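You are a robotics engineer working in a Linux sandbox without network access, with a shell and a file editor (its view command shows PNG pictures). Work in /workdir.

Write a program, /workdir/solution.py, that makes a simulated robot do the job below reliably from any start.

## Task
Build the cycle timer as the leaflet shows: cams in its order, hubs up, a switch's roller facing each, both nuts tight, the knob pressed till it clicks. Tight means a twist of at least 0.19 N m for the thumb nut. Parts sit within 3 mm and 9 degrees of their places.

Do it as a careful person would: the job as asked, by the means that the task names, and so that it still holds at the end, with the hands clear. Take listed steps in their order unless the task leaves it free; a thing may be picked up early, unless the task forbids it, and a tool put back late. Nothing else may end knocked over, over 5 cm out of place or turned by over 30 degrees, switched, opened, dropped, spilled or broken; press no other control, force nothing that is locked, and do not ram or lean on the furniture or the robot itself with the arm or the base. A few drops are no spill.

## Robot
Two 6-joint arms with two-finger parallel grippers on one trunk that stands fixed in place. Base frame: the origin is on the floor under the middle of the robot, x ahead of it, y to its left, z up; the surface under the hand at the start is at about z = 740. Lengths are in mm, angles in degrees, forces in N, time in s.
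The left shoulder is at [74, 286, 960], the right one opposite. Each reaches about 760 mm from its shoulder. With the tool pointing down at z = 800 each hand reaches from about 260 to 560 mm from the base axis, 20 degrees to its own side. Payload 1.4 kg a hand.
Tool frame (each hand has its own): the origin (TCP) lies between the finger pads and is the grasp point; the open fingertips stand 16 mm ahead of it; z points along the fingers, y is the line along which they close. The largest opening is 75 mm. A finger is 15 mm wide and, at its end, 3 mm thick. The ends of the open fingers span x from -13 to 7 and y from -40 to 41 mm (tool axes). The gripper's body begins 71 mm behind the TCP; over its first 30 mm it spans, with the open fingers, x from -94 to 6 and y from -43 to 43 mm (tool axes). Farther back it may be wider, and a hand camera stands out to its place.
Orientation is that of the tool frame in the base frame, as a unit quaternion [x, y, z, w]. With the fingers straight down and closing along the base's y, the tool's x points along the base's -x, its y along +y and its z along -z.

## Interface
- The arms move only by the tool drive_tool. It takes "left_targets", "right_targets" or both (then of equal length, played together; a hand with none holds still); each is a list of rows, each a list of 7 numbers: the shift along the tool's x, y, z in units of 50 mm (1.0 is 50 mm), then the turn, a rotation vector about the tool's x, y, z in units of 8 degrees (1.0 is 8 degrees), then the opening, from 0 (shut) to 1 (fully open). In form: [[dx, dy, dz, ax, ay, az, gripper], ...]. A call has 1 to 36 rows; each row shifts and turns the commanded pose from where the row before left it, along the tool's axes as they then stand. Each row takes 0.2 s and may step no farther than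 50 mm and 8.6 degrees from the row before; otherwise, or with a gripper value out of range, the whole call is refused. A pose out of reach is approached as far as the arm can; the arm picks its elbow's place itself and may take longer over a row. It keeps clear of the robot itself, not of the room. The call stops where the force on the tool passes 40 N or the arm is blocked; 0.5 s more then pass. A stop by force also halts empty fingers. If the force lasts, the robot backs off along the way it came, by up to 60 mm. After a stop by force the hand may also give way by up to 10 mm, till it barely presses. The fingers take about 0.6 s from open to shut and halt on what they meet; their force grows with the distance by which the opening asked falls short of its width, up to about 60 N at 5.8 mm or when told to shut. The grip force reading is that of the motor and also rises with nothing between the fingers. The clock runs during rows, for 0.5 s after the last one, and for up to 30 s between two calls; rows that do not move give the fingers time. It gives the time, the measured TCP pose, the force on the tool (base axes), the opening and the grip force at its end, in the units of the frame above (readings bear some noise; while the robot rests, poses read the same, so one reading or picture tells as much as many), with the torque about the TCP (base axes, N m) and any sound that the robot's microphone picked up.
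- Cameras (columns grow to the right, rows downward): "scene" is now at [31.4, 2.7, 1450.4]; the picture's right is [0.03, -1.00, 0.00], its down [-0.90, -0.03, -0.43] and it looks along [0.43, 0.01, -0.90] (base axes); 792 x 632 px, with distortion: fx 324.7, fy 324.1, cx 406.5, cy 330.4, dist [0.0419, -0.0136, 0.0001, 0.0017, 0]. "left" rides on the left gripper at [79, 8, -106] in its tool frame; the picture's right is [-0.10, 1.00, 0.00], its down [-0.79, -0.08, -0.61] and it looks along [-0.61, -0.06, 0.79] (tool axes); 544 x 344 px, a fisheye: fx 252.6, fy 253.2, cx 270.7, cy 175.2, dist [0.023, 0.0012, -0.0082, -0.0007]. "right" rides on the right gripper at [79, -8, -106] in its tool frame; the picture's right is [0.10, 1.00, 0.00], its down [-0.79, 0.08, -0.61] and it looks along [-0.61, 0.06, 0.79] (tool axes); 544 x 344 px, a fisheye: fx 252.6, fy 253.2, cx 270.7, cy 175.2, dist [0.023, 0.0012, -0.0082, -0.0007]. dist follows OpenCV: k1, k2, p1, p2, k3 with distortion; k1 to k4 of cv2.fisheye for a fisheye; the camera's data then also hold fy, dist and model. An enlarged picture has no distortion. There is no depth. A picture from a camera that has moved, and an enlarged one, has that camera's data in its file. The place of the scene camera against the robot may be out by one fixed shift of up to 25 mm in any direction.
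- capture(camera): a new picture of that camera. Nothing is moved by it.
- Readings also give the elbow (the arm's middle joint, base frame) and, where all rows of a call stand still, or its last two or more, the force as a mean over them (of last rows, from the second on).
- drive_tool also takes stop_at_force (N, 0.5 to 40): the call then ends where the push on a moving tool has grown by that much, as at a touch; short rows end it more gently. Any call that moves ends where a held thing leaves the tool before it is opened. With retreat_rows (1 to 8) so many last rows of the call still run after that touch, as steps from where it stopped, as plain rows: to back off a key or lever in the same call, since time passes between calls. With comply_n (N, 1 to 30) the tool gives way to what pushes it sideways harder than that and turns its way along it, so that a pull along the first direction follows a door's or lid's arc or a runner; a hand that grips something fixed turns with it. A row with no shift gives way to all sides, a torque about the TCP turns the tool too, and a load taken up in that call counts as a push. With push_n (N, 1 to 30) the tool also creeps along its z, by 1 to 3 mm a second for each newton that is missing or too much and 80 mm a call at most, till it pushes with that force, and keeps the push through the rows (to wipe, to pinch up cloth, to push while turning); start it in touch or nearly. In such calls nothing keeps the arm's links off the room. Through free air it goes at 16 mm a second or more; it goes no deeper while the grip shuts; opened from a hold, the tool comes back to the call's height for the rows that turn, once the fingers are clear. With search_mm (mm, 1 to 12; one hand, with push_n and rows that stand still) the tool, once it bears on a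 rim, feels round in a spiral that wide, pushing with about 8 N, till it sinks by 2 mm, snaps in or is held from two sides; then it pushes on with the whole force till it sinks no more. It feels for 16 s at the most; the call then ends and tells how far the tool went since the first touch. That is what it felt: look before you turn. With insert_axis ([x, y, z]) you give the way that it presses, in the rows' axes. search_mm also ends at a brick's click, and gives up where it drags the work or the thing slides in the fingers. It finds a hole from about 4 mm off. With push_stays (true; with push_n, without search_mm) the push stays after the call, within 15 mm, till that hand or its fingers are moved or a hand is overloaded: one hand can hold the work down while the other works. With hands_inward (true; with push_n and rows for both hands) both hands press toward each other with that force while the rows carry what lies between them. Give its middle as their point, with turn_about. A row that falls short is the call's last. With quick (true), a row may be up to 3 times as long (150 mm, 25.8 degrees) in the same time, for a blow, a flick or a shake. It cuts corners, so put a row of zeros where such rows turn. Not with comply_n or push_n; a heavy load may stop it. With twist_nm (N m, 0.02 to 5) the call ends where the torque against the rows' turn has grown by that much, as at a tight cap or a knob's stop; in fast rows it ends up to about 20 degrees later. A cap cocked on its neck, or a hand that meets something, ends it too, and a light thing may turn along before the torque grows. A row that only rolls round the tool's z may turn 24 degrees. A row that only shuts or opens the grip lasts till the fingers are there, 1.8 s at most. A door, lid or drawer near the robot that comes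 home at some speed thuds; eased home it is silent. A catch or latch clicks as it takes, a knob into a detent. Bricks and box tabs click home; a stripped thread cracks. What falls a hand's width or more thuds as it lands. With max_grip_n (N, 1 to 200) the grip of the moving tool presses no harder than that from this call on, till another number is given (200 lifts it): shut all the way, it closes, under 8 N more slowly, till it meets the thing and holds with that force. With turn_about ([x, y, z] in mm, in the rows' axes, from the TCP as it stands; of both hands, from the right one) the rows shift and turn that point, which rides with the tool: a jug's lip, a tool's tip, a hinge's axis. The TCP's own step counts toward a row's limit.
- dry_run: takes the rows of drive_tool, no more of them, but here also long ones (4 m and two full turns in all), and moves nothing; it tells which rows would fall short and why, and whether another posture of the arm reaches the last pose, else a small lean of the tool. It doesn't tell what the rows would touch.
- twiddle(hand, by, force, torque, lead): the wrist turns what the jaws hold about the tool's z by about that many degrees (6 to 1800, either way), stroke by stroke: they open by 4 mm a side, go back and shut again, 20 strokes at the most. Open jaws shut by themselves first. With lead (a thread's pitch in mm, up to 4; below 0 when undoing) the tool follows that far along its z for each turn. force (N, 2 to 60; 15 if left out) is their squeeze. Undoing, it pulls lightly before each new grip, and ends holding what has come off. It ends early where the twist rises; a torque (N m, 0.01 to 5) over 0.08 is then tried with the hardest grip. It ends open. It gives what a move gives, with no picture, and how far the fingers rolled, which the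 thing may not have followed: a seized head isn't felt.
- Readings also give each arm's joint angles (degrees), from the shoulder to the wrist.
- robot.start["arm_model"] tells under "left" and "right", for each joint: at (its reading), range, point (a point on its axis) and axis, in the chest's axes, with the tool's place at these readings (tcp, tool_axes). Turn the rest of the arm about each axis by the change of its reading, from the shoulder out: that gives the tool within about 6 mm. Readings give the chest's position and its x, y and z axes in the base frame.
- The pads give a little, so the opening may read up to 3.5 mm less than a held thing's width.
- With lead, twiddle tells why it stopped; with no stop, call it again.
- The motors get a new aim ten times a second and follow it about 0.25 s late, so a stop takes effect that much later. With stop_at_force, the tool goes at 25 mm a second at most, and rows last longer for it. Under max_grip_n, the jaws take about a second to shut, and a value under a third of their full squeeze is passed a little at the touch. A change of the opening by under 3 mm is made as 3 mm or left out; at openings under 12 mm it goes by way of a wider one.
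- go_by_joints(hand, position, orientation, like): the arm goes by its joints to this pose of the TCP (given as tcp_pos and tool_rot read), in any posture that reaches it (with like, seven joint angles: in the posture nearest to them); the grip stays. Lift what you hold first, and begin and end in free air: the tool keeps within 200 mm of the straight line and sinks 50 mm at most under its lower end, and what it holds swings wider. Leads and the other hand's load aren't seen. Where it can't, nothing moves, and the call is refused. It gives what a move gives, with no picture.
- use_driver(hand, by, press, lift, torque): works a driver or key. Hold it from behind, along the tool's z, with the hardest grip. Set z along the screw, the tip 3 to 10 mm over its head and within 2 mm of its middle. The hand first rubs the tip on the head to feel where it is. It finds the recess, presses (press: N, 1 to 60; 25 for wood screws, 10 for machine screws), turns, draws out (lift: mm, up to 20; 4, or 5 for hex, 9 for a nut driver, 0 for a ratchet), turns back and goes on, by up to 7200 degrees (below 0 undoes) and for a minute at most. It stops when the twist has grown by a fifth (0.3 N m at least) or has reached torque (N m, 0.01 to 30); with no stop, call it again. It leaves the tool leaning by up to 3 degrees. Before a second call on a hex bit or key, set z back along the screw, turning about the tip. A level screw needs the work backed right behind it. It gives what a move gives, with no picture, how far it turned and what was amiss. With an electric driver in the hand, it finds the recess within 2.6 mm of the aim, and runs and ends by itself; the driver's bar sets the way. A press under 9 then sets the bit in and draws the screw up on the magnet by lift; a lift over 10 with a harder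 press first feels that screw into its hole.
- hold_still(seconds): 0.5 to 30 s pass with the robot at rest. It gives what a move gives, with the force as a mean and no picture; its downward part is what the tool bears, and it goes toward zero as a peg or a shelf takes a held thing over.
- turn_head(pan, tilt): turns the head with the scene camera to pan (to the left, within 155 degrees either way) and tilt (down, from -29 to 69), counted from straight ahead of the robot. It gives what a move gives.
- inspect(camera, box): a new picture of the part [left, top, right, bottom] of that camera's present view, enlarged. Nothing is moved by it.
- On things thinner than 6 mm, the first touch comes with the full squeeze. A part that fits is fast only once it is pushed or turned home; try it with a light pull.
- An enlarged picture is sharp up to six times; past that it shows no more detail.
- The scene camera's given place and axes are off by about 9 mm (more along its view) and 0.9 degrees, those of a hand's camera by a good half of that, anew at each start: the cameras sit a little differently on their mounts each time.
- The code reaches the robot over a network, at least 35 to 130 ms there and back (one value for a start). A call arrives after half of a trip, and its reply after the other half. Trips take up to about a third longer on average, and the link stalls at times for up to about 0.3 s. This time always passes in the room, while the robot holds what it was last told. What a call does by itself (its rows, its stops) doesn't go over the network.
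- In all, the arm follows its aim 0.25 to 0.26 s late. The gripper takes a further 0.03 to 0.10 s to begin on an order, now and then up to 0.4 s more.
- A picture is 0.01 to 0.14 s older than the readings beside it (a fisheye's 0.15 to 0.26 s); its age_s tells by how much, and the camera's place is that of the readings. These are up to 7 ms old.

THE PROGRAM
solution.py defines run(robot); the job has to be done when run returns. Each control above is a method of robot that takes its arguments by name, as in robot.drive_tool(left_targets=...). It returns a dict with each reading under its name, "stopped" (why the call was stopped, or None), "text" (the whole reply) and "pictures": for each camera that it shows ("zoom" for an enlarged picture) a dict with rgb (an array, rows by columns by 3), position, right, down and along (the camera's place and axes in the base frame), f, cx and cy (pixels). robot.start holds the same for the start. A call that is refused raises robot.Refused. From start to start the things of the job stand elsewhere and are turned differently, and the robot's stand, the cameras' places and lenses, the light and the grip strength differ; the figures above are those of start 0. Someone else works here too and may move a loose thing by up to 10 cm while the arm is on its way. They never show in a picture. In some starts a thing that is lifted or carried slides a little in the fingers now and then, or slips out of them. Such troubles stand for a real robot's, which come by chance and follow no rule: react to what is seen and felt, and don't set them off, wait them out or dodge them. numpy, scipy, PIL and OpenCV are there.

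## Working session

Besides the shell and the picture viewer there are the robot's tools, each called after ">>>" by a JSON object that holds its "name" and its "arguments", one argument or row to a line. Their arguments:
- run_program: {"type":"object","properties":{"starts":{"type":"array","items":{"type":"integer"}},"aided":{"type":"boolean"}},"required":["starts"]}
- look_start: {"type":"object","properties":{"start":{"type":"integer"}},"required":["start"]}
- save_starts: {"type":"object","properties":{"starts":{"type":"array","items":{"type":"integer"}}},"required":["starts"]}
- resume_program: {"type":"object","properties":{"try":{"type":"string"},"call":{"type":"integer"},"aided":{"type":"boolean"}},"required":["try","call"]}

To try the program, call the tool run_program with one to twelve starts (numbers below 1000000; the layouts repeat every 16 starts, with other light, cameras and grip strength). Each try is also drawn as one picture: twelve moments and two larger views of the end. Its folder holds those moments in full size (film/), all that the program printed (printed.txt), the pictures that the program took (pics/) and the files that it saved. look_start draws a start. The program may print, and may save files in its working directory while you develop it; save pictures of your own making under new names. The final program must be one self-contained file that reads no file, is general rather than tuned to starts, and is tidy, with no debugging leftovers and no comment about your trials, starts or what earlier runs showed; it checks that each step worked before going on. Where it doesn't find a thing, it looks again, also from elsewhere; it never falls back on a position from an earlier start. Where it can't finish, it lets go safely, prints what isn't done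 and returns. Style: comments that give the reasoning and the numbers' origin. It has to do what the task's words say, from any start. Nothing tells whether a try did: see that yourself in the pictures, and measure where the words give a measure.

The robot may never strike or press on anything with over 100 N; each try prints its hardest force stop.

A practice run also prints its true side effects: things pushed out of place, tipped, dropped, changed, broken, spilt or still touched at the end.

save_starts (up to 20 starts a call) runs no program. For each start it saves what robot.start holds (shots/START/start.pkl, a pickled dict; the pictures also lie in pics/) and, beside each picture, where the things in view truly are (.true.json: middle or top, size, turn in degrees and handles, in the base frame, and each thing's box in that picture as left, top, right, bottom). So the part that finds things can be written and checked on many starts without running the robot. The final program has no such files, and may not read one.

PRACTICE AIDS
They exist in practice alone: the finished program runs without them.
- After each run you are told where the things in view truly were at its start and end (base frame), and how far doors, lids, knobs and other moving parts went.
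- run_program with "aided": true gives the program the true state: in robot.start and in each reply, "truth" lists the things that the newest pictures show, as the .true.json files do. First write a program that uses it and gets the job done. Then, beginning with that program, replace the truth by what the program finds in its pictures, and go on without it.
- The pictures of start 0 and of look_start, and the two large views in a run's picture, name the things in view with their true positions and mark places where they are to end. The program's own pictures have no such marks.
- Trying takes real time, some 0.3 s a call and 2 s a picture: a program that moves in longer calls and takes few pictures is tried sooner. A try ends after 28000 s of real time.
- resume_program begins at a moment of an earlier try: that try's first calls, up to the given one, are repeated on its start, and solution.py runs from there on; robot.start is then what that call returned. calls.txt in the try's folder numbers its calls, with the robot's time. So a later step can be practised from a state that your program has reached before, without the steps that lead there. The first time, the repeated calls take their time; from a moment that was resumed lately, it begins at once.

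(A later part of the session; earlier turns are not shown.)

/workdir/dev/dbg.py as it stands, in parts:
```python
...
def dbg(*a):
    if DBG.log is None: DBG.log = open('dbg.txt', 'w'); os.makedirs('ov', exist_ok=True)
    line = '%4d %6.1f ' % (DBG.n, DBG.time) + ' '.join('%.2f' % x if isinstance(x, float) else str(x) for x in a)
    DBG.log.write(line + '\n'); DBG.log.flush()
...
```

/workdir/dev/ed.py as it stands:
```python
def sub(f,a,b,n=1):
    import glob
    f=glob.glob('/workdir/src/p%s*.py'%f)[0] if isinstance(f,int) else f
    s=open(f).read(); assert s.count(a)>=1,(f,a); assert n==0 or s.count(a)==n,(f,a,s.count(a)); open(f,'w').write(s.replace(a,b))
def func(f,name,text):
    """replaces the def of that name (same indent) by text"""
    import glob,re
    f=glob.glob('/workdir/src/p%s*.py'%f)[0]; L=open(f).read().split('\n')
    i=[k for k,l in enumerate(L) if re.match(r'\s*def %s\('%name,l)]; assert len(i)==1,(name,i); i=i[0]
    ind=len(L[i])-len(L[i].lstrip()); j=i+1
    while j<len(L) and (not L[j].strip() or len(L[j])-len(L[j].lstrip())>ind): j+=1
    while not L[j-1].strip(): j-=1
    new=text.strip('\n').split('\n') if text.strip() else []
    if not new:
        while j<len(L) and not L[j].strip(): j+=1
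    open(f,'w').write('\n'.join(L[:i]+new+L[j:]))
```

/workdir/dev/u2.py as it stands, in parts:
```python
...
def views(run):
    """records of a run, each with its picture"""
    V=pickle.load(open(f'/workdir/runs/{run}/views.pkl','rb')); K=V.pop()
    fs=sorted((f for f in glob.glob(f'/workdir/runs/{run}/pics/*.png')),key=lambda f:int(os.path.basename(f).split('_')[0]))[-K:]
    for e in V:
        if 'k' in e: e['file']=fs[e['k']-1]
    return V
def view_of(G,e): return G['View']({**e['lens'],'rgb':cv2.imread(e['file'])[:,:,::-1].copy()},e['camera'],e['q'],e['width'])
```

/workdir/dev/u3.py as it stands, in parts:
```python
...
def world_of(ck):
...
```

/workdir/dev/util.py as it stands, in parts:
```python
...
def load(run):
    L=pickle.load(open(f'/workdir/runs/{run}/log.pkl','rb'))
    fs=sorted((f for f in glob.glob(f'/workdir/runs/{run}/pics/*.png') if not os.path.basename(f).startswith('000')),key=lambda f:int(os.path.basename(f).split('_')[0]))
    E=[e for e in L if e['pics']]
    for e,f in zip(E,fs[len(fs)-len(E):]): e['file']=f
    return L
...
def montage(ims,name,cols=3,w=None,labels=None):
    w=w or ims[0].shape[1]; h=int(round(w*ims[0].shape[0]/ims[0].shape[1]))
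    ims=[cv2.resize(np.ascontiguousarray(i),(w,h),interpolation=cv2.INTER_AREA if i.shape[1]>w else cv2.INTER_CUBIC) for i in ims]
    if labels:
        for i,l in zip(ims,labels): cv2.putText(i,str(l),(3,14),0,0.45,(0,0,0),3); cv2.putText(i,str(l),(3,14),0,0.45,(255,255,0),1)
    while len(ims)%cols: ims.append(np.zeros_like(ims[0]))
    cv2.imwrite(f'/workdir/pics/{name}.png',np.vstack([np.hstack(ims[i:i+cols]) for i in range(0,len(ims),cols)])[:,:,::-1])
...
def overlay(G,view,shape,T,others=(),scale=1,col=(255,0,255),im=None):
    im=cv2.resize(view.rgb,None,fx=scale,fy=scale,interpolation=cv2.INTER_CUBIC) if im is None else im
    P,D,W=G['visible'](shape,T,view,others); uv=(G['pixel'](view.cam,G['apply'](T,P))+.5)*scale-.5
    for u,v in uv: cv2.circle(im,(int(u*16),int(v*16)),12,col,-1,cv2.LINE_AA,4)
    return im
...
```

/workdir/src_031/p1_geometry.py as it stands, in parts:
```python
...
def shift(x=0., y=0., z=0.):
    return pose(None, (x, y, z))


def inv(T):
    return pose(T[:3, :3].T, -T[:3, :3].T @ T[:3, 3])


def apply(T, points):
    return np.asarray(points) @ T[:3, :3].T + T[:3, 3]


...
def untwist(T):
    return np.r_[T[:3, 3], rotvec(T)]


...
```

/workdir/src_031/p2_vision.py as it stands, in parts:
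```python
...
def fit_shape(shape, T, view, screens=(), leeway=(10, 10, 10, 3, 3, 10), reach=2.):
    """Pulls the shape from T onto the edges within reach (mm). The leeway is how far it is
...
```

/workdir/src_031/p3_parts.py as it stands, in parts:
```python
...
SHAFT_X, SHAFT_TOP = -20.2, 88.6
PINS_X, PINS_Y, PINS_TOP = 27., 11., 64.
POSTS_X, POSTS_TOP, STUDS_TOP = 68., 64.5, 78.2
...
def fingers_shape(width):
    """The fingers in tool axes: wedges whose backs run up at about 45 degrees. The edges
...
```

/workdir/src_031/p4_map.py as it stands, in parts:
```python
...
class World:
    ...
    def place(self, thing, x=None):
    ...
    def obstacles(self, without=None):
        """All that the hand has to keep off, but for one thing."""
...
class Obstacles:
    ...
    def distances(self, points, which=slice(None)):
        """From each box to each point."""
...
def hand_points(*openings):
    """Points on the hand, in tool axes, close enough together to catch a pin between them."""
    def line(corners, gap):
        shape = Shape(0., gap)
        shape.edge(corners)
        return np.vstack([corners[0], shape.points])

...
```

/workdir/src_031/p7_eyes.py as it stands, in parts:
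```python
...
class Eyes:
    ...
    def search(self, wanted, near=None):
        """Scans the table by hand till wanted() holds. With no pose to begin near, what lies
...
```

```bash
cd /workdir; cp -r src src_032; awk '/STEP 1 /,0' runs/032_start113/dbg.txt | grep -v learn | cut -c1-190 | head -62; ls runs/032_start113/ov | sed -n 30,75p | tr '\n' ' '
```

```text
  53   93.2 ==== STEP 1 ratchet wheel  real 281 cpu 35
  53   93.2 plan ratchet wheel left cost 12.8 105 (10, 0) [301.01 307.74] None
  54   95.5 route (0, 7, 9, 9) (2, 0.25, 25)
  56  100.6 fit measure ratchet wheel score 0.79 n 349 misfit 0.21 spread [2.35 2.84 1.33 0.34 0.34 1.53]
  58  104.9 settle [ 0.19 -0.05 -0.09 -0.03 -0.07  0.02] droop [ 0.    0.08  0.22  0.02 -0.06 -0.08] at [  4.  17. 142.  15.  10. -60.]
  59  106.5 stroke 2.64 [-0.13  1.93 -0.71  0.8   0.1   0.02] aim 1.55 [-0.5, 0.2, 8.9]
  59  106.5 pick off [-1.41 -1.45 -0.46 -0.27  0.13  0.03] height 0.70
  60  108.3 grip 48.70 49.92 45.30 height 0.59
  62  109.7 fit load ratchet wheel score 0.78 n 306 [ 0.44 -1.89 -0.34  0.03  0.19 -0.28]
  62  109.7 turn cost 14.36 short 4.00
  63  110.7 route (0, 0, 14, 10) (2, 0.25, 25)
  65  115.2 fit load ratchet wheel score 0.77 n 307 [ 0.   -0.27  0.26 -0.12  0.02  0.02]
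  66  115.2 fit measure frame score 0.70 n 812 misfit 0.00 spread [1.45 1.38 1.03 0.29 0.3  0.29]
  68  119.5 settle [-0.03  0.16 -0.    0.06 -0.05 -0.04] droop [ 0.07  0.07  0.19  0.01 -0.08 -0.07] at [-16.  38.  76.  61.  -7.  54.]
  69  119.5 fit load ratchet wheel score 0.77 n 307 [-0.   -0.01  0.02 -0.01  0.03 -0.  ]
  70  119.5 fit measure frame score 0.72 n 803 misfit 0.00 spread [1.35 1.3  1.   0.28 0.29 0.29]
  70  119.5 miss 1.76 [ 1.28  1.21 87.02  0.04 -0.09 -0.05] height 5.3
  71  122.5 settle [ 0.07  0.16 -0.08 -0.01  0.11  0.05] droop [ 0.06  0.12  0.19  0.03 -0.1  -0.08] at [-16.  38.  76.  61.  -7.  54.]
  72  122.5 fit load ratchet wheel score 0.77 n 307 [-0.    0.01 -0.01  0.02 -0.01  0.  ]
  73  122.5 fit measure frame score 0.72 n 798 misfit 0.00 spread [1.34 1.28 0.99 0.28 0.29 0.28]
  73  122.5 miss 0.98 [-0.74 -0.65 87.02 -0.06  0.09 -0.04] height 5.5
  74  125.6 settle [-0.09  0.29 -0.2  -0.06  0.2  -0.03] droop [ 0.08  0.18  0.16  0.03 -0.06 -0.07] at [-16.  38.  76.  61.  -7.  54.]
  75  125.6 fit load ratchet wheel score 0.76 n 307 [-0.01 -0.03  0.03 -0.01  0.03  0.02]
  76  125.6 fit measure frame score 0.71 n 802 misfit 0.00 spread [1.33 1.27 0.98 0.28 0.28 0.28]
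  76  125.6 miss 1.24 [-1.17  0.41 87.02 -0.1   0.17 -0.05] height 5.6
  77  128.8 settle [ 0.08  0.08 -0.11  0.03  0.14  0.05] droop [ 0.05  0.28  0.09  0.    0.01 -0.08] at [-16.  38.  76.  61.  -7.  54.]
  78  128.8 fit load ratchet wheel score 0.76 n 307 [ 0.01  0.01 -0.01 -0.01 -0.04 -0.03]
  79  128.8 fit measure frame score 0.72 n 804 misfit 0.00 spread [1.33 1.26 0.97 0.28 0.28 0.28]
  79  128.8 miss 0.75 [-0.38 -0.65 87.01 -0.22  0.02  0.03] height 6.6
  80  130.9 stroke 2.38 [ 0.    2.2   0.14 -0.33 -0.15  0.05] aim 0.78 [-1.9, 0.4, -0.4]
  81  130.9 fit load ratchet wheel score 0.76 n 307 [-0.01 -0.02  0.02 -0.01  0.06  0.03]
  82  130.9 fit measure frame score 0.72 n 744 misfit 0.00 spread [1.27 1.2  0.98 0.28 0.28 0.28]
  82  130.9 CONTACT ratchet wheel [ 0.51 -0.52 78.95 -0.29 -0.69  0.  ] depth 9.7 cam [ 10.5  -97.03] (0, 0)
  83  135.4 slid [ 0.6   0.51  9.05 -0.15 -0.13  0.04] short 4.00 [-1.4, -0.4, 5.9]
  86  138.7 fit measure frame score 0.09 n 848 misfit 0.00 spread [1.26 1.19 0.98 0.27 0.28 0.27]
  86  138.7 fit measure frame score 0.20 n 463 misfit 0.00 spread [1.26 1.19 0.98 0.27 0.28 0.27]
  87  140.6 route (0, 6, 9, 9) (2, 0.25, 25)
  89  142.7 fit measure frame score 0.08 n 728 misfit 0.00 spread [1.24 1.25 1.01 0.28 0.29 0.27]
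  89  142.7 fit measure frame score 0.11 n 698 misfit 0.00 spread [1.24 1.25 1.01 0.28 0.29 0.27]
  90  144.6 route (0, 0, 10, 10) (2, 0.25, 25)
  92  147.0 fit measure frame score 0.06 n 734 misfit 0.00 spread [1.22 1.21 0.89 0.28 0.27 0.27]
  92  147.0 fit measure frame score 0.20 n 715 misfit 0.00 spread [1.22 1.21 0.89 0.28 0.27 0.27]
  93  148.8 route (0, 2, 15, 9) (2, 0.25, 25)
  95  155.7 fit measure frame score 0.09 n 637 misfit 0.00 spread [1.5  1.39 1.04 0.28 0.28 0.27]
  95  155.7 fit measure frame score 0.29 n 678 misfit 0.00 spread [1.5  1.39 1.04 0.28 0.28 0.27]
  95  155.7 TROUBLE the ratchet wheel is not on its seat 
 102  164.6 route (0, 0, 14, 10) (2, 0.25, 25)
 105  170.9 route (0, 0, 7, 7) (2, 0.25, 25)
 113  174.7 survey: missing ['ratchet wheel']
 114  181.3 route (0, 0, 6, 6) (2, 0.25, 25)
 117  188.1 route (0, 0, 7, 7) (2, 0.25, 25)
 120  192.3 route (0, 0, 13, 8) (2, 0.25, 25)
 123  197.1 route (0, 0, 6, 6) (2, 0.25, 25)
 126  200.5 route (0, 6, 9, 9) (2, 0.25, 25)
 129  204.7 route (0, 0, 7, 7) (2, 0.25, 25)
 132  208.1 route (0, 0, 9, 9) (2, 0.25, 25)
 135  212.2 route (0, 0, 8, 8) (2, 0.25, 25)
 138  216.1 route (0, 0, 8, 8) (2, 0.25, 25)
 141  219.8 route (0, 0, 9, 9) (2, 0.25, 25)
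 144  223.0 route (0, 7, 10, 10) (2, 0.25, 25)
 147  228.7 route (0, 0, 9, 9) (2, 0.25, 25)
 149  234.8 route (0, 0, 4, 4) (2, 0.25, 25)
0053_measure_frame.jpg 0053_seat_spacer.jpg 0056_measure_ratchet_wheel.jpg 0062_load_ratchet_wheel.jpg 0065_load_ratchet_wheel.jpg 0066_measure_frame.jpg 0069_load_ratchet_wheel.jpg 0070_measure_frame.jpg 0072_load_ratchet_wheel.jpg 0073_measure_frame.jpg 0075_load_ratchet_wheel.jpg 0076_measure_frame.jpg 0078_load_ratchet_wheel.jpg 0079_measure_frame.jpg 0081_load_ratchet_wheel.jpg 0082_measure_frame.jpg 0086_measure_frame.jpg 0089_measure_frame.jpg 0092_measure_frame.jpg 0095_measure_frame.jpg 0151_fingers.jpg 0152_measure_frame.jpg 0155_fingers.jpg 0156_measure_frame.jpg 0159_fingers.jpg 0160_measure_frame.jpg 0163_fingers.jpg 0164_measure_frame.jpg 0218_fingers.jpg 0219_measure_frame.jpg 0222_fingers.jpg 0223_measure_frame.jpg 0226_fingers.jpg 0227_measure_frame.jpg 0230_fingers.jpg 0231_measure_frame.jpg 0285_fingers.jpg 0286_measure_frame.jpg 0289_fingers.jpg 0290_measure_frame.jpg 0293_fingers.jpg 0294_measure_frame.jpg 0297_fingers.jpg 0298_measure_frame.jpg 0352_fingers.jpg 0353_measure_frame.jpg 
```

```bash
cd /workdir && sed -n 82,90p runs/032_start113/calls.txt | cut -c1-200; ls runs/032_start113/pics | head -5; cat dev/u3.py | head -50; cd dev; python3 - <<'E'
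from u3 import *
import cv2
d='/workdir/runs/032_start113/ov/'
ims=[cv2.imread(d+n)[:,:,::-1] for n in ('0082_measure_frame.jpg','0086_measure_frame.jpg','0089_measure_frame.jpg')]
montage(ims,'a',3,520,['82','86','89'])
E
```

```text
82 131.1 s inspect
83 135.4 s drive_tool
84 136.4 s drive_tool
85 138.7 s drive_tool
86 138.8 s inspect
87 140.6 s go_by_joints
88 142.7 s drive_tool
89 142.8 s inspect
90 144.6 s go_by_joints
000_left.json
000_left.png
000_right.json
000_right.png
000_scene.json
import sys,pickle,numpy as np,types
from u2 import *
G=lib(); L=types.SimpleNamespace(**G); GG=L.fit_shape.__globals__
GG['dbg']=GG['dbg_fit']=lambda *a,**k:None
def world_of(ck):
    st=pickle.load(open('/workdir/runs/'+ck,'rb')); w=L.World(); things=[w.leaflet]+w.things
    vars(w).update(st['w'])
    if getattr(w,'sticks',None):
        foot=w.sticks[0]@L.shift(36); w.trestle=[L.box(foot@L.shift(x),(4,24),12) for x in(-42,42)]+[L.box(foot,(42,4),6)]
    for t,d in zip(things,st['things']):
        d=dict(d)
        if 'rest' in d: t.stance=L.shift(z=d.pop('rest'))
        vars(t).update(d)
    if w.named('top plate')[0].seat is not None: w.frame.kind=L.CLOSED_FRAME
    return w
def eyes_of(w): return L.Eyes(None,w,{s:types.SimpleNamespace(load=None,side=s) for s in L.SIDE})
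```

View /workdir/pics/a.png

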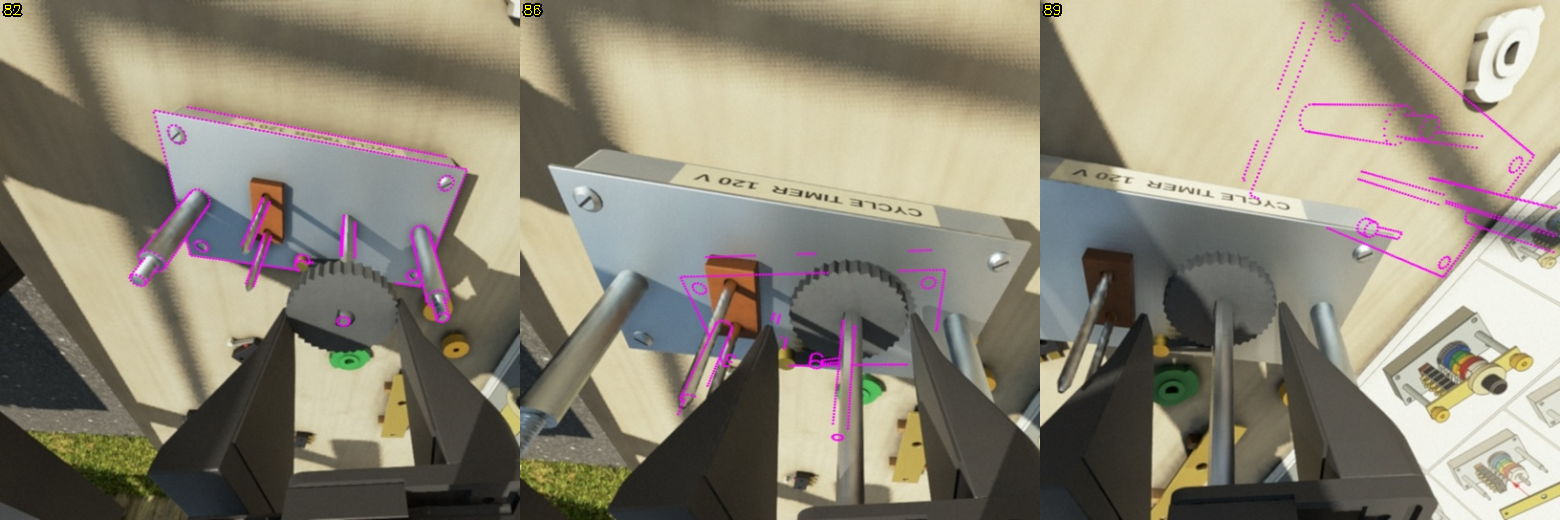

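```bash
cd /workdir/dev; cat u2.py | grep -n "^def" ; sed -n 1,60p t60.py; python3 - <<'E'
from u3 import *
import glob,re,collections
vs=pickle.load(open('/workdir/runs/032_start113/views.pkl','rb'))
print(type(vs), (list(vs.items())[0] if isinstance(vs,dict) else vs[0]).__repr__()[:400])
rows=[]
for f in sorted(glob.glob('/workdir/runs/03[0-2]_start*/dbg.txt')):
    name=None
    for l in open(f):
        m=re.search(r' plan (.*) (left|right) cost (\S+)',l)
        if m: name,pc=m[1],m[3]
        m=re.search(r'turn cost (\S+) short (\S+)',l)
        if m: cur=[float(m[1])-.4*float(m[2]),float(m[2]),name,pc,f[14:26]]
        m=re.search(r'slid \[(.*?)\] short \S+ \[(.*)\]',l)
        if m: rows.append(cur+[round(float(m[1].split()[2])-cur[1],1),m[2]])
rows.sort(reverse=True)
print(len(rows),np.histogram([r[0] for r in rows],[0,1,2,3,4,5,6,8,10,15,99])[0])
for r in rows[:22]: print(round(r[0],1),r[1:])
print(); rows.sort(key=lambda r:-r[5])
for r in rows[:14]: print(round(r[0],1),r[1:])
E
```

```text
3:def lib(*names):
9:def overlay(G,view,shape,T,screens=(),im=None,col=(255,0,255),scale=1):
16:def views(run):
23:def view_of(G,e): return G['View']({**e['lens'],'rgb':cv2.imread(e['file'])[:,:,::-1].copy()},e['camera'],e['q'],e['width'])
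from u3 import *
import time,os
globals().update(G)
for run in sys.argv[1:]:
    t0=time.time(); w=world_of(run+'/ck00.pkl'); s=''
    for name,seat in seats_in_order([c+' cam' for c in CAM_LOBES]):
        c=[x for x in w.named(name) if x.mapped and x.seat is None]
        if not c: s+=' MISSING '+name; continue
        th=min(c,key=lambda x:norm(w.place(x)[:2,3]-[300,150]))
        s+=' '+name[:2]+':'
        for leg in range(4):
            p=plan(w,th,seat)
            if p is None:
                d=plan_dragging(w,th)
                if not d: s+='NONE%s'%w.place(th)[:2,3].round(); break
                side,touch,way=d
                s+='DRAG%s%s t%.0f '%(side[0],w.place(th)[:2,3].round(),180-tilt_of(touch)); w.put(th,shift(*way)@w.place(th)); continue
            s+=p[1][0]+('%d/%d'%p[2].tilt if abs(p[2].tilt[0])>20 or abs(p[2].tilt[1])>5 else '')
            if p[3] is None:
                s+='(%d)'%p[0] if p[0]>20 else ''; break
            w.put(th,p[3]); th.stance=pose(); th.relays+=1; s+='>'
        th.seat=seat.pose; th.mapped=False
        if name=='thumb nut': t=plan_turning(w,th); s+='[%s%d]'%(t[0][0],t[2]-t[3])
        if name=='knob': s+=plan_pressing(w,th)[0]
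    print(run,int(run.split('start')[1])%16,'%.0fs'%(time.time()-t0),s)
<class 'list'> {'n': 5, 'k': 3, 'name': 'leaflet', 'T': array([[   0.99,    0.06,   -0.1 ,   46.65],
       [   0.1 ,   -0.84,    0.53, -239.17],
       [  -0.05,   -0.54,   -0.84,  968.96],
       [   0.  ,    0.  ,    0.  ,    1.  ]]), 'score': np.float64(0.7504413609847842), 'camera': 'scene', 'q': None, 'width': None, 'lens': {'position': array([  33.2,   21.8, 1454. ]), 'right': array([ 0.27, -0.96,  0.  ])
478 [273  88  41  43  10   9   8   2   1   0]
12.8 [4.0, 'ratchet wheel', '12.8', '032_start113', 5.1, '-1.4, -0.4, 5.9']
9.7 [1.0, 'top plate', '14.8', '031_start96/', -1.0, '1.9, 3.1, -1.0']
9.3 [1.0, 'top plate', '15.4', '030_start84/', -0.8, '4.5, -2.8, 0.6']
7.9 [10.0, 'blue cam', '11.7', '031_start97/', 0.1, '0.4, -0.5, 0.2']
6.9 [7.0, 'ratchet wheel', '15.2', '030_start88/', 0.5, '-0.3, -0.4, 4.3']
6.8 [1.0, 'switch', '11.3', '030_start90/', -1.2, '-0.7, 0.2, 0.2']
6.6 [1.0, 'spacer', '10.8', '031_start100', 0.5, '0.3, -0.5, 0.1']
6.5 [1.0, 'switch', '15.1', '032_start112', -0.9, '3.8, 4.7, 2.5']
6.4 [1.0, 'spacer', '10.6', '032_start116', -0.2, '-1.4, -0.1, 1.0']
6.2 [1.0, 'switch', '9.3', '030_start84/', -3.4, '-3.4, 1.0, -0.2']
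6.1 [1.0, 'spacer', '11.2', '032_start148', -2.1, '0.2, 0.0, 0.2']
6.0 [10.0, 'blue cam', '11.7', '030_start93/', -2.0, '-0.6, -0.4, 0.9']
5.8 [1.0, 'switch', '9.9', '032_start148', 45.2, '0.0, -1.7, 17.5']
5.6 [1.0, 'top plate', '5.3', '032_start116', -1.5, '3.9, -2.6, 0.2']
5.5 [10.0, 'blue cam', '11.7', '031_start109', -1.3, '0.9, -0.1, 0.5']
5.4 [1.0, 'switch', '13.4', '031_start103', -1.2, '0.6, -0.1, 0.8']
5.2 [7.0, 'blue cam', '8.8', '032_start116', 1.5, '0.0, 0.2, 0.3']
5.2 [7.0, 'spacer', '7.2', '031_start109', -3.3, '-0.5, -0.4, 1.7']
5.2 [1.0, 'switch', '14.0', '032_start128', -0.6, '2.0, 2.7, 1.8']
5.2 [1.0, 'spacer', '10.6', '032_start132', 0.6, '0.3, 0.2, 1.0']
4.6 [4.0, 'switch', '14.3', '031_start96/', -0.5, '3.1, 2.0, -0.1']
4.5 [1.0, 'white cam', '7.1', '031_start98/', -0.1, '3.6, -1.6, 4.1']

5.8 [1.0, 'switch', '9.9', '032_start148', 45.2, '0.0, -1.7, 17.5']
0.3 [1.0, 'top plate', '1.6', '032_start99/', 12.9, '2.4, -1.9, 10.3']
3.2 [1.0, 'top plate', '4.2', '030_start92/', 12.0, '3.2, 0.7, 7.9']
12.8 [4.0, 'ratchet wheel', '12.8', '032_start113', 5.1, '-1.4, -0.4, 5.9']
1.1 [4.0, 'green cam', '10.5', '032_start116', 3.0, '2.9, 0.1, 1.3']
1.7 [10.0, 'ratchet wheel', '9.6', '031_start98/', 2.9, '-0.6, 1.0, 0.9']
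1.9 [1.0, 'switch', '3.5', '031_start100', 2.3, '2.3, -0.4, 0.1']
0.7 [1.0, 'switch', '2.3', '031_start98/', 2.2, '0.1, 0.4, 1.1']
2.8 [1.0, 'spacer', '6.8', '030_start91/', 2.1, '0.7, 0.2, 4.7']
2.7 [1.0, 'top plate', '4.2', '030_start92/', 2.1, '0.8, 0.1, -0.4']
1.2 [1.0, 'spacer', '6.7', '032_start123', 1.9, '-0.7, 0.1, 5.6']
3.4 [1.0, 'switch', '7.0', '031_start108', 1.8, '-0.4, 0.3, 1.2']
1.0 [1.0, 'switch', '2.3', '032_start114', 1.8, '-0.5, 0.0, -0.1']
3.2 [1.0, 'switch', '7.1', '030_start92/', 1.7, '1.3, -0.4, 0.2']
```

```bash
cd /workdir; grep -n "def hand_points" -B2 -A42 src/p4_map.py; grep -n "def fingers_shape" -B14 -A26 src/p3_parts.py; grep -n "class Obstacles" -A32 src/p4_map.py; grep -n "def obstacles" -A22 src/p4_map.py
```

```text
232-
233-@lru_cache(maxsize=None)
234:def hand_points(*openings):
235-    """Points on the hand, in tool axes, close enough together to catch a pin between them."""
236-    def line(corners, gap):
237-        shape = Shape(0., gap)
238-        shape.edge(corners)
239-        return np.vstack([corners[0], shape.points])
240-
241-    def slab(xs, ys, z):
242-        return np.array([[x, y, z] for x in xs for y in ys], float)
243-    finger = [line([[7, 0, 16], [-5.7, 0, 16], [-26.3, 0, -10], [-48.8, 2, -33], [-94, 3, -56]], 4),
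244-              line([[7, 3, 16], [-5.7, 3, 16], [-26.3, 7.7, -10], [-48.8, 17, -33], [-94, 24, -56]], 4),
245-              line([[-37, 6, -21], [-48.8, 9, -33], [-94, 13, -56]], 5),
246-              line([[7, 3, 16], [7, 7.7, -11], [7, 19.7, -40], [7, 25, -60], [7, 25, -70]], 4),
247-              line([[-4, 4, 10], [-8, 7.7, -11], [-12, 19.7, -40], [-15, 25, -60]], 5),
248-              line([[-28, 14, -25], [-32, 19.7, -40], [-40, 25, -60]], 5)]
249-    finger = np.vstack([np.vstack(finger) + (0, opening / 2, 0) for opening in openings])
250-    across = np.arange(-45, 46, 7.5)
251-    return np.vstack([finger, finger * (1, -1, 1),
252-                      slab(np.arange(-94, -40, 7.5), across, -56),      # the fingers' racks
253-                      slab(np.arange(-38, 8, 7.5), across, -69),
254-                      slab((-94, -60, -25, 7), (-45, 45), -85),
255-                      *(level(arc(radius, count=12, at=(-44, 0)), z)    # motors and wrist
256-                        for radius, z in ((32, -105), (32, -130), (38, -160), (48, -200), (48, -245))),
257-                      *(slab((25, 50), (-14, 14), z) for z in (-130, -145)),        # camera
258-                      *(slab((65, 85, 108), (-28, 0, 28), z) for z in (-96, -120, -148))])
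259-
260-
261-def part_points(kind):
262-    shape = Shape(0., 6.)
263-    shape.edge(level(kind.outline, 0), True)
264-    return np.vstack([shape.points, shape.points + (0, 0, kind.height), [[0, 0, 0]]])
265-
266-
143-
144-def leaflet_shape():
145-    """The board's rim, the panels' grid and the large drawing from above. The board lies
146-    in the x, y plane as one reads it, with the origin at the middle of its foot."""
147-    shape = Shape(0., 6.)
148-    shape.edge(level(rect(-LEAFLET_WIDTH / 2, LEAFLET_WIDTH / 2, 0, LEAFLET_HEIGHT), 0), True)
149-    shape.edge(level(rect(54, 192, 11, 81), 0), True, 2.)
150-    shape.edge(level(rect(58, 188, 31, 60), 0), True)
151-    for y in (96.5, 186, 275):
152-        shape.edge([[-205, y, 0], [205, y, 0]], weight=.4)
153-    return shape
154-
155-
156-@lru_cache(maxsize=None)
157:def fingers_shape(width):
158-    """The fingers in tool axes: wedges whose backs run up at about 45 degrees. The edges
159-    are those that the hand's own camera sees against the table."""
160-    shape = Shape(0., 1.5)
161-    for side in (1, -1):
162-        def placed(corners):
163-            return (np.array(corners, float) + (0, width / 2, 0)) * (1, side, 1)
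164-        front = [[7, 2.85, 15.8], [6.8, 7.75, -11.1], [7, 19.7, -40], [7, 25, -66]]
165-        back = [[-5.7, 0, 16], [-26.3, .4, -10], [-48.8, 2.4, -33], [-94, 3, -56]]
166-        shape.edge(placed(front[:3]))
167-        shape.edge(placed([[7, 2.4, 16], [7, .5, 16]]), weight=2., gap=.4)
168-        shape.edge(placed([[6, 0, 16]] + back[:3]))
169-        for i in range(3):
170-            inner = [[7, 0, front[i][2]], [7, 0, front[i + 1][2]]]
171-            shape.lump(placed(front[i:i + 2] + back[i:i + 2] + inner))
172-    return shape
173-
174-
175-class Kind:
176-    """What is known of a kind of part before it is seen."""
177-
178-    def __init__(self, name, shape, outline, height, face, colour, *, count=1, rest=0., repeats=360,
179-                 key=None, disc=False, rough=None, waist=3., grips_every=15, falls=()):
180-        self.name, self.shape, self.outline, self.height = name, shape, outline, height
181-        self.face = face            # points on its top that show its colour
182-        self.colour = colour        # logs of red/green, blue/green and brightness, less the table's
183-        self.count = count
208:class Obstacles:
209-    def __init__(self, boxes, table):
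210-        self.table = table
211-        self.backs = np.array([inv(centre) for centre, _, _ in boxes])
212-        self.halves = np.array([half for _, half, _ in boxes])
213-        self.roundings = np.array([rounding for _, _, rounding in boxes])
214-
215-    def distances(self, points, which=slice(None)):
216-        """From each box to each point."""
217-        backs = self.backs[which]
218-        out = abs(points @ backs[:, :3, :3].transpose(0, 2, 1) + backs[:, None, :3, 3])
219-        out -= self.halves[which, None]
220-        x, y, z = np.moveaxis(out, -1, 0)
221-        side = np.hypot(np.maximum(x, 0), np.maximum(y, 0)) + np.minimum(np.maximum(x, y), 0)
222-        side -= self.roundings[which, None]
223-        return np.hypot(np.maximum(side, 0), np.maximum(z, 0)) + np.minimum(np.maximum(side, z), 0)
224-
225-    def clearance(self, T, points):
226-        """How far the points, given in the axes of T, stay off all boxes (30 at most)."""
227-        placed = apply(T, points)
228-        probes = self.distances(placed[::16])       # no point is 45 mm from the nearest probe
229-        near = np.flatnonzero(probes.min(1) < 75)
230-        return min(30., self.distances(placed, near).min()) if len(near) else 30.
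231-
232-
233-@lru_cache(maxsize=None)
234-def hand_points(*openings):
235-    """Points on the hand, in tool axes, close enough together to catch a pin between them."""
236-    def line(corners, gap):
237-        shape = Shape(0., gap)
238-        shape.edge(corners)
239-        return np.vstack([corners[0], shape.points])
240-
178:    def obstacles(self, without=None):
179-        """All that the hand has to keep off, but for one thing."""
180-        frame = self.place(self.frame)
181-        boxes = [*self.furniture(), *self.trestle,
182-                 box(frame @ shift(z=-BASE_HEIGHT), (82, 42), BASE_HEIGHT),
183-                 box(frame @ shift(SHAFT_X), (0, 0), SHAFT_TOP, 5),
184-                 box(frame @ shift(6, 33), (0, 0), 7.3, 4.5),
185-                 box(frame @ shift(-8, 31) @ pose(rz(8)), (10, 2.2), 5.5)]
186-        for side, sign in SIDE.items():
187-            boxes += [box(shift(*arm_base(side)[:2], 850), (0, 0), 160, 55),
188-                      box(frame @ shift(sign * POSTS_X), (0, 0), POSTS_TOP, 5.5),
189-                      box(frame @ shift(sign * POSTS_X), (0, 0), STUDS_TOP, 3),
190-                      box(frame @ shift(PINS_X, sign * PINS_Y), (0, 0), PINS_TOP, 2)]
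191-        for thing in self.things:
192-            if thing not in (without, self.frame) and (thing.mapped or thing.seat is not None):
193-                kind, low, high = thing.kind, thing.kind.outline.min(0), thing.kind.outline.max(0)
194-                if len(kind.outline) == 4:
195-                    boxes.append(box(self.place(thing) @ shift(*(low + high) / 2), (high - low) / 2, kind.height))
196-                else:
197-                    boxes.append(box(self.place(thing), (0, 0), kind.height, kind.radius))
198-        return Obstacles(boxes, self.table)
199-
200-
```

```bash
cd /workdir/dev; cat > t77.py <<'E'
from u3 import *
globals().update(G)
w=world_of('032_start113/ck01.pkl')
vs=views('032_start113')
print([(e['n'],e['width']) for e in vs if 80<e['n']<96])
e=[e for e in vs if e['n']==82][0]; T82=e['T']
e=[e for e in vs if e['n']==86][0]; v=view_of(G,e)
M=w.mounts['left']; scr=[(fingers_shape(round(v.width)),inv(M),1.5)]
best=max((fit_shape(w.frame.kind.shape,T82@shift(x,y,z),v,scr,(8,8,8,5,5,5),5.) for x in(-3,3) for y in(-3,3) for z in (64,70,76)),key=lambda f:f.score)
print(best.score,untwist(inv(T82)@best.T))
montage([overlay(G,v,w.frame.kind.shape,best.T,scr)],'a',1,800,['86'])
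F=M@best.T  # frame in tool
np.set_printoptions(precision=1,suppress=True)
for n,p in dict(shaft=(SHAFT_X,0,SHAFT_TOP),postA=(POSTS_X,0,POSTS_TOP),postB=(-POSTS_X,0,POSTS_TOP),studB=(-POSTS_X,0,STUDS_TOP),pinA=(PINS_X,PINS_Y,PINS_TOP),pinB=(PINS_X,-PINS_Y,PINS_TOP)).items(): print(n,p,apply(F,p),'foot',apply(F,(*p[:2],0)))
ob=w.obstacles(); tool=w.place(w.frame)@inv(F)
for wd in (49,int(v.width)):
    pts=hand_points(wd); d=ob.distances(apply(tool,pts))
    for k in np.argsort(d.min(1))[:6]: print(wd,k,d[k].min().round(1),pts[d[k].argmin()],apply(inv(w.place(w.frame))@inv(ob.backs[k]),(0,0,0)))
E
python3 t77.py
```

```text
[(81, 48.7), (82, 48.7), (86, 56.0), (86, 56.0), (89, 56.0), (89, 56.0), (92, 56.0), (92, 56.0), (95, 56.0), (95, 56.0)]
0.6919742260233764 [-3.47  1.12 67.82  0.    0.3   0.22]
shaft (-20.2, 0, 88.6) [-10.1   2.4 -59. ] foot [ 4.4  3.5 28.4]
postA (68.0, 0, 64.5) [ 16.5 -82.5 -37.9] foot [ 27.  -81.7  25.8]
postB (-68.0, 0, 64.5) [-18.4  48.9 -33.8] foot [-7.9 49.7 29.8]
studB (-68.0, 0, 78.2) [-20.7  48.7 -47.3] foot [-7.9 49.7 29.8]
pinA (27.0, 11.0, 64.0) [ -4.4 -45.7 -34.4] foot [  6.  -44.9  28.8]
pinB (27.0, -11.0, 64.0) [ 16.5 -40.  -37.9] foot [ 27.  -39.2  25.2]
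49 14 4.6 [-11.2  41.8 -34.2] [-68.    0.   32.2]
49 15 4.8 [-13.2  46.4 -48.2] [-68.    0.   39.1]
49 12 5.8 [-11.2 -41.8 -34.2] [27. 11. 32.]
49 16 8.0 [  7.  -42.7 -36.4] [ 27. -11.  32.]
49 24 8.3 [  7.  -27.5  16. ] [27.  0.  4.]
49 6 9.5 [ -8.   0. -69.] [-20.2  -0.   44.3]
56 14 2.5 [-11.2  45.3 -34.2] [-68.    0.   32.2]
56 15 4.4 [-12.5  48.6 -43.4] [-68.    0.   39.1]
56 12 4.8 [-11.2 -45.3 -34.2] [27. 11. 32.]
56 24 5.7 [  7. -31.  16.] [27.  0.  4.]
56 16 9.3 [  7.  -44.7 -32.7] [ 27. -11.  32.]
56 6 9.5 [ -8.   0. -69.] [-20.2  -0.   44.3]
```

View /workdir/pics/a.png

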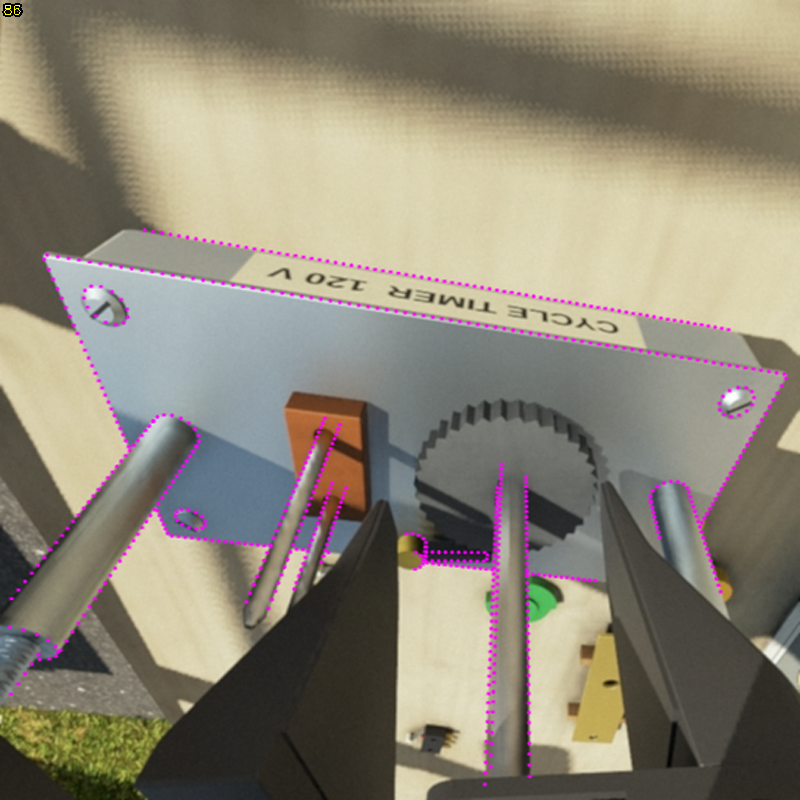

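```bash
cd /workdir/dev; python3 - <<'E'
import pickle,glob,numpy as np
d=[]
for f in glob.glob('/workdir/runs/03[12]_start*/views.pkl'):
    vs=pickle.load(open(f,'rb'))
    for a,b,c in zip(vs,vs[1:],vs[2:]):
        if c['name'].startswith('seat') and a['name']=='measure frame' and c['n']-a['n'] in(3,4) and a['width'] and c['width']>a['width']+3: d.append((round(c['width']-min(75,round(a['width']+9)),1),f[14:26],c['name']))
d.sort(); print(len(d),np.histogram([x[0] for x in d],[-9,-1.5,-.7,-.3,.3,.7,1.5,9])[0],d[:6])
E
R="031_start96 032_start113 031_start98 032_start99 032_start116 031_start101 030_start86 031_start103"; S="030_start88 031_start105 032_start106 031_start107 031_start108 031_start109 031_start110 031_start111"; echo "$R" > /tmp/R; echo "$S" > /tmp/S
(python3 t60.py $R > /tmp/o1 &  python3 t60.py $S > /tmp/o2; wait); cat /tmp/o1 /tmp/o2 > /tmp/before; cut -c10- /tmp/before
```

```text
96 0 18s  sp:r ra:l sw:r bl:r sw:r gr:l sw:r ye:l sw:r re:r sw:DRAGr[ 651. -404.] t25 r wh:l to:r-10/14>l th:l[l225] th:r30/0[r180] di:l>r kn:lleft
113 1 13s  sp:l ra:l sw:l>l bl:l sw:l gr:l>l sw:l ye:l sw:r>l re:l sw:r>l wh:l to:r0/-14>l th:l[l225] th:l30/0[l225] di:l kn:lleft
98 2 17s  sp:l ra:l sw:l bl:l30/0>l sw:l gr:l38/0>l sw:r>l ye:l30/0 sw:r>l re:l38/-5>l sw:r>l wh:l>l to:r>l th:l[l225] th:l[l165] di:DRAGl[767. 213.] t53 l kn:l30/0left
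99 3 13s  sp:l ra:l sw:l bl:l sw:l gr:l sw:r>l ye:l sw:r>l re:l sw:r>l wh:l to:r30/0>l th:l[l225] th:l[l225] di:l kn:lleft
116 4 11s  sp:l ra:l sw:l bl:l sw:l gr:l30/0 sw:l ye:l38/0>l sw:r>l re:l sw:r>l wh:l38/5>l to:r-20/-14>l th:l[l155] th:l[l225] di:l kn:lleft
101 5 14s  sp:l ra:l sw:l bl:l sw:l gr:l sw:l ye:l sw:r>l re:l30/0(21) sw:r>l wh:l30/0>l to:r>l th:l[l225] th:l[l225] di:l kn:lleft
86 6 15s  sp:r ra:l sw:l bl:l sw:l gr:l sw:l ye:l sw:l re:l sw:r>l wh:l to:l th:l[l225] th:l[l225] di:l kn:l30/0left
103 7 16s  sp:r>l ra:l sw:l bl:l sw:r>l gr:l sw:l>l ye:l sw:r>l re:l sw:r38/-5>l wh:l to:r>l th:l[l225] th:l[l225] di:l kn:lleft
88 8 15s  sp:r ra:l sw:l>l bl:l sw:l gr:l sw:l ye:l sw:r>l re:l sw:r>l wh:l to:r>l th:l[l225] th:l[l225] di:l kn:lleft
105 9 17s  sp:l ra:l sw:l bl:l sw:l gr:l sw:l ye:l sw:r>l re:l sw:r>l wh:l to:r>l th:l[l225] th:l[l225] di:l kn:l38/0>lleft
106 10 14s  sp:r>l ra:l sw:l bl:l sw:l gr:l sw:r>l ye:l sw:l>l re:l sw:r>l wh:l to:r0/14>l th:l[l225] th:l[l225] di:l kn:lleft
107 11 19s  sp:l ra:l-28/0>l sw:l bl:l sw:l gr:l sw:l>l ye:l sw:DRAGl[638.  10.] t31 l re:l sw:r>l wh:l to:l30/0 th:l[l225] th:l[l230] di:l-28/0>l kn:lleft
108 12 12s  sp:r38/0>l ra:l sw:l bl:l sw:r>l gr:l sw:r>l ye:l sw:r>l re:l30/0>l sw:r>l wh:l to:r>l th:l[l145] th:l[l225] di:l kn:lleft
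109 13 17s  sp:l>l ra:l>l sw:l>l bl:l sw:l>l gr:l sw:l ye:l sw:r>l re:l sw:r>l wh:l to:r>l th:l[l225] th:l[l225] di:l kn:lleft
110 14 24s  sp:r ra:l sw:r>l bl:l0/9>l sw:l gr:l sw:DRAGr[ 641. -110.] t36 r>l ye:l>l sw:r>l re:l sw:r>l wh:l to:r>l th:l[l225] th:r[l225] di:l kn:lleft
111 15 13s  sp:l ra:l sw:l bl:l sw:l gr:l sw:l ye:l sw:l re:l sw:r>l wh:l to:r>l th:l[l225] th:r>l[l225] di:l kn:lleftTraceback (most recent call last):
  File "<stdin>", line 6, in <module>
TypeError: 'int' object is not subscriptable
```

```bash
cd /workdir/dev; sed -n 16,22p u2.py; python3 - <<'E'
from ed import *
sub(4,"""              line([[7, 3, 16], [7, 7.7, -11], [7, 19.7, -40], [7, 25, -60], [7, 25, -70]], 4),
              line([[-4, 4, 10], [-8, 7.7, -11], [-12, 19.7, -40], [-15, 25, -60]], 5),
              line([[-28, 14, -25], [-32, 19.7, -40], [-40, 25, -60]], 5)]
    finger = np.vstack([np.vstack(finger) + (0, opening / 2, 0) for opening in openings])
""","""              line([[7, 3, 16], [7, 7.7, -11], [7, 19.7, -40], [7, 25, -60], [7, 25, -70]], 4)]
    outside = [line([corner, [7, *corner[1:]]], 4) for corner in finger[1][::2]]
    finger = np.vstack([np.vstack(finger) + (0, opening / 2, 0) for opening in openings]
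                       + [np.vstack(outside) + (0, max(openings) / 2, 0)])
""")
E
python3 t77.py | tail -12; python3 - <<'E'
from u3 import *
import glob
print(len(L.hand_points(50,59)), L.hand_points(50)[150:330:12].round(0).tolist())
d=[]
for f in glob.glob('/workdir/runs/03[12]_start*/views.pkl'):
    vs=views(f.split('/')[3])
    for a,b,c in zip(vs,vs[1:],vs[2:]):
        if c['name'].startswith('seat') and a['name']=='measure frame' and c['n']-a['n'] in(3,4) and a['width'] and c['width']>a['width']+3: d.append((round(c['width']-min(75,round(a['width']+9)),1),f[14:26],c['name']))
d.sort(); print(len(d),np.histogram([x[0] for x in d],[-9,-1.5,-.7,-.3,.3,.7,1.5,9])[0],d[:6])
E
```

```text
def views(run):
    """records of a run, each with its picture"""
    V=pickle.load(open(f'/workdir/runs/{run}/views.pkl','rb')); K=V.pop()
    fs=sorted((f for f in glob.glob(f'/workdir/runs/{run}/pics/*.png')),key=lambda f:int(os.path.basename(f).split('_')[0]))[-K:]
    for e in V:
        if 'k' in e: e['file']=fs[e['k']-1]
    return V
49 26 nan [nan nan nan] [151.1 440.3 -24.5]
49 18 nan [nan nan nan] [-48.7 168.4 -24.5]
49 19 nan [nan nan nan] [  21.8 -211.2  -24.5]
49 20 nan [nan nan nan] [  68.8 -114.1  -24.5]
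49 21 nan [nan nan nan] [ -87.1 -125.9  -24.5]
49 22 nan [nan nan nan] [ 154.2 -114.1  -26. ]
56 26 nan [nan nan nan] [151.1 440.3 -24.5]
56 18 nan [nan nan nan] [-48.7 168.4 -24.5]
56 19 nan [nan nan nan] [  21.8 -211.2  -24.5]
56 20 nan [nan nan nan] [  68.8 -114.1  -24.5]
56 21 nan [nan nan nan] [ -87.1 -125.9  -24.5]
56 22 nan [nan nan nan] [ 154.2 -114.1  -26. ]
1142 [[-6.0, 35.0, -15.0], [-7.0, 37.0, -20.0], [-11.0, 39.0, -26.0], [-22.0, 41.0, -31.0], [-40.0, 43.0, -36.0], [-61.0, 44.0, -39.0], [-15.0, 44.0, -39.0], [-46.0, 45.0, -43.0], [1.0, 45.0, -43.0], [-36.0, 46.0, -46.0], [-80.0, 47.0, -50.0], [-31.0, 47.0, -50.0], [-83.0, 48.0, -53.0], [-35.0, 48.0, -53.0], [5.0, -25.0, 16.0]]
386 [  0   0   9 221 143  13   0] [(-0.5, '031_start107', 'seat thumb nut'), (-0.5, '032_start148', 'seat thumb nut'), (-0.4, '031_start109', 'seat yellow cam'), (-0.4, '031_start98/', 'seat red cam'), (-0.4, '032_start112', 'seat green cam'), (-0.4, '032_start112', 'seat knob')]/workdir/src/p2_vision.py:134: RuntimeWarning: invalid value encountered in divide
  tangents = legs[leg] / lengths[leg, None]
/workdir/src/p2_vision.py:134: RuntimeWarning: invalid value encountered in divide
  tangents = legs[leg] / lengths[leg, None]
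```

```bash
cd /workdir/dev; python3 - <<'E'
from ed import *
sub(4,"""    outside = [line([corner, [7, *corner[1:]]], 4) for corner in finger[1][::2]]
""","""    outside = [line([[x, y, z], [7, y, z]], 4) for x, y, z in finger[1][::2] if z < 14]
""")
E
python3 t77.py | tail -12 | head -9; (python3 t60.py $(cat /tmp/R) > /tmp/o1 &  python3 t60.py $(cat /tmp/S) > /tmp/o2; wait); cat /tmp/o1 /tmp/o2 > /tmp/after; cut -c10- /tmp/after
```

```text
49 15 0.3 [-19.6  45.5 -46.2] [-68.    0.   39.1]
49 12 2.0 [ -3.1 -42.3 -35.5] [27. 11. 32.]
49 14 2.2 [-19.3  42.3 -35.5] [-68.    0.   32.2]
49 16 8.0 [  7.  -42.7 -36.4] [ 27. -11.  32.]
49 24 8.3 [  7.  -27.5  16. ] [27.  0.  4.]
49 6 9.5 [ -8.   0. -69.] [-20.2  -0.   44.3]
56 15 -1.4 [-18.6  47.9 -42.6] [-68.    0.   39.1]
56 14 -0.9 [-18.2  44.3 -31.4] [-68.    0.   32.2]
56 12 -0.2 [ -2.7 -44.3 -31.4] [27. 11. 32.]
96 0 24s  sp:r ra:l sw:r bl:r sw:r gr:l sw:r ye:l sw:r re:r sw:DRAGr[ 651. -404.] t25 r wh:l to:r-10/14>l th:l[l225] th:r30/0[r180] di:l>r kn:lleft
113 1 19s  sp:l ra:l sw:l>l bl:l>l sw:l gr:l>l sw:l ye:l sw:r>l re:l sw:r>l wh:l to:r0/-14>l th:l[l225] th:l30/0[l225] di:l kn:lleft
98 2 21s  sp:l ra:l sw:l bl:l30/0>l sw:l gr:l38/0>l sw:r>l ye:l30/0 sw:r>l re:l38/-5>l sw:r>l wh:l>l to:r>l th:l[l225] th:l[l165] di:DRAGl[767. 213.] t53 l kn:l30/0left
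99 3 16s  sp:l ra:l sw:l bl:l sw:l gr:l sw:r>l ye:l sw:r>l re:l sw:r>l wh:l to:r30/0>l th:l[l225] th:l[l225] di:l kn:lleft
116 4 14s  sp:l ra:l sw:l bl:l sw:l gr:l30/0 sw:l ye:l38/0>l sw:r>l re:l sw:r>l wh:l38/5>l to:r-20/-14>l th:l[l155] th:l[l225] di:l kn:lleft
101 5 18s  sp:l ra:l sw:l bl:l sw:l gr:l sw:l ye:l sw:r>l re:l30/0(21) sw:r>l wh:l30/0>l to:r>l th:l[l225] th:l[l225] di:l kn:lleft
86 6 19s  sp:r ra:l sw:l bl:l sw:l gr:l sw:l ye:l sw:l re:l sw:r>l wh:l to:l th:l[l225] th:l[l225] di:l kn:l30/0left
103 7 20s  sp:r>l ra:l sw:l bl:l sw:r>l gr:l sw:l>l ye:l sw:r>l re:l sw:r38/-5>l wh:l to:r>l th:l[l225] th:l[l225] di:l kn:lleft
88 8 20s  sp:r ra:l sw:l>l bl:l sw:l gr:l sw:l ye:l sw:r>l re:l sw:r>l wh:l to:r>l th:l[l225] th:l[l225] di:l kn:lleft
105 9 22s  sp:r>l ra:l sw:l bl:l sw:l gr:l sw:l ye:l sw:r>l re:l sw:r>l wh:l to:r>l th:l[l225] th:l[l225] di:l kn:l38/0>lleft
106 10 17s  sp:r>l ra:l sw:l bl:l sw:l gr:l sw:r>l ye:l sw:l>l re:l sw:r>l wh:l to:r0/14>l th:l[l225] th:l[l225] di:l kn:lleft
107 11 25s  sp:l ra:l-28/0>l sw:l bl:l>l sw:l gr:l sw:l>l ye:l sw:DRAGl[638.  10.] t31 l re:l sw:r>l wh:l to:l30/0 th:l[l225] th:l[l230] di:l-28/0>l kn:lleft
108 12 15s  sp:r38/0>l ra:l sw:l bl:l sw:r>l gr:l sw:r>l ye:l sw:r>l re:l30/0>l sw:r>l wh:l to:r>l th:l[l145] th:l[l225] di:l kn:lleft
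109 13 24s  sp:r>l ra:l>l sw:l>l bl:l>l sw:l>l gr:l sw:l ye:l sw:r>l re:l sw:r>l wh:l to:r>l th:l[l225] th:l[l225] di:l kn:lleft
110 14 30s  sp:r ra:l sw:r>l bl:l0/9>l sw:l gr:l sw:DRAGr[ 641. -110.] t36 r>l ye:l>l sw:r>l re:l sw:r>l wh:l to:r>l th:l[l225] th:r[l225] di:l kn:lleft
111 15 17s  sp:l ra:l sw:l bl:l sw:l gr:l sw:l ye:l sw:l re:l sw:r>l wh:l to:r>l th:l[l225] th:r>l[l225] di:l kn:lleft
```

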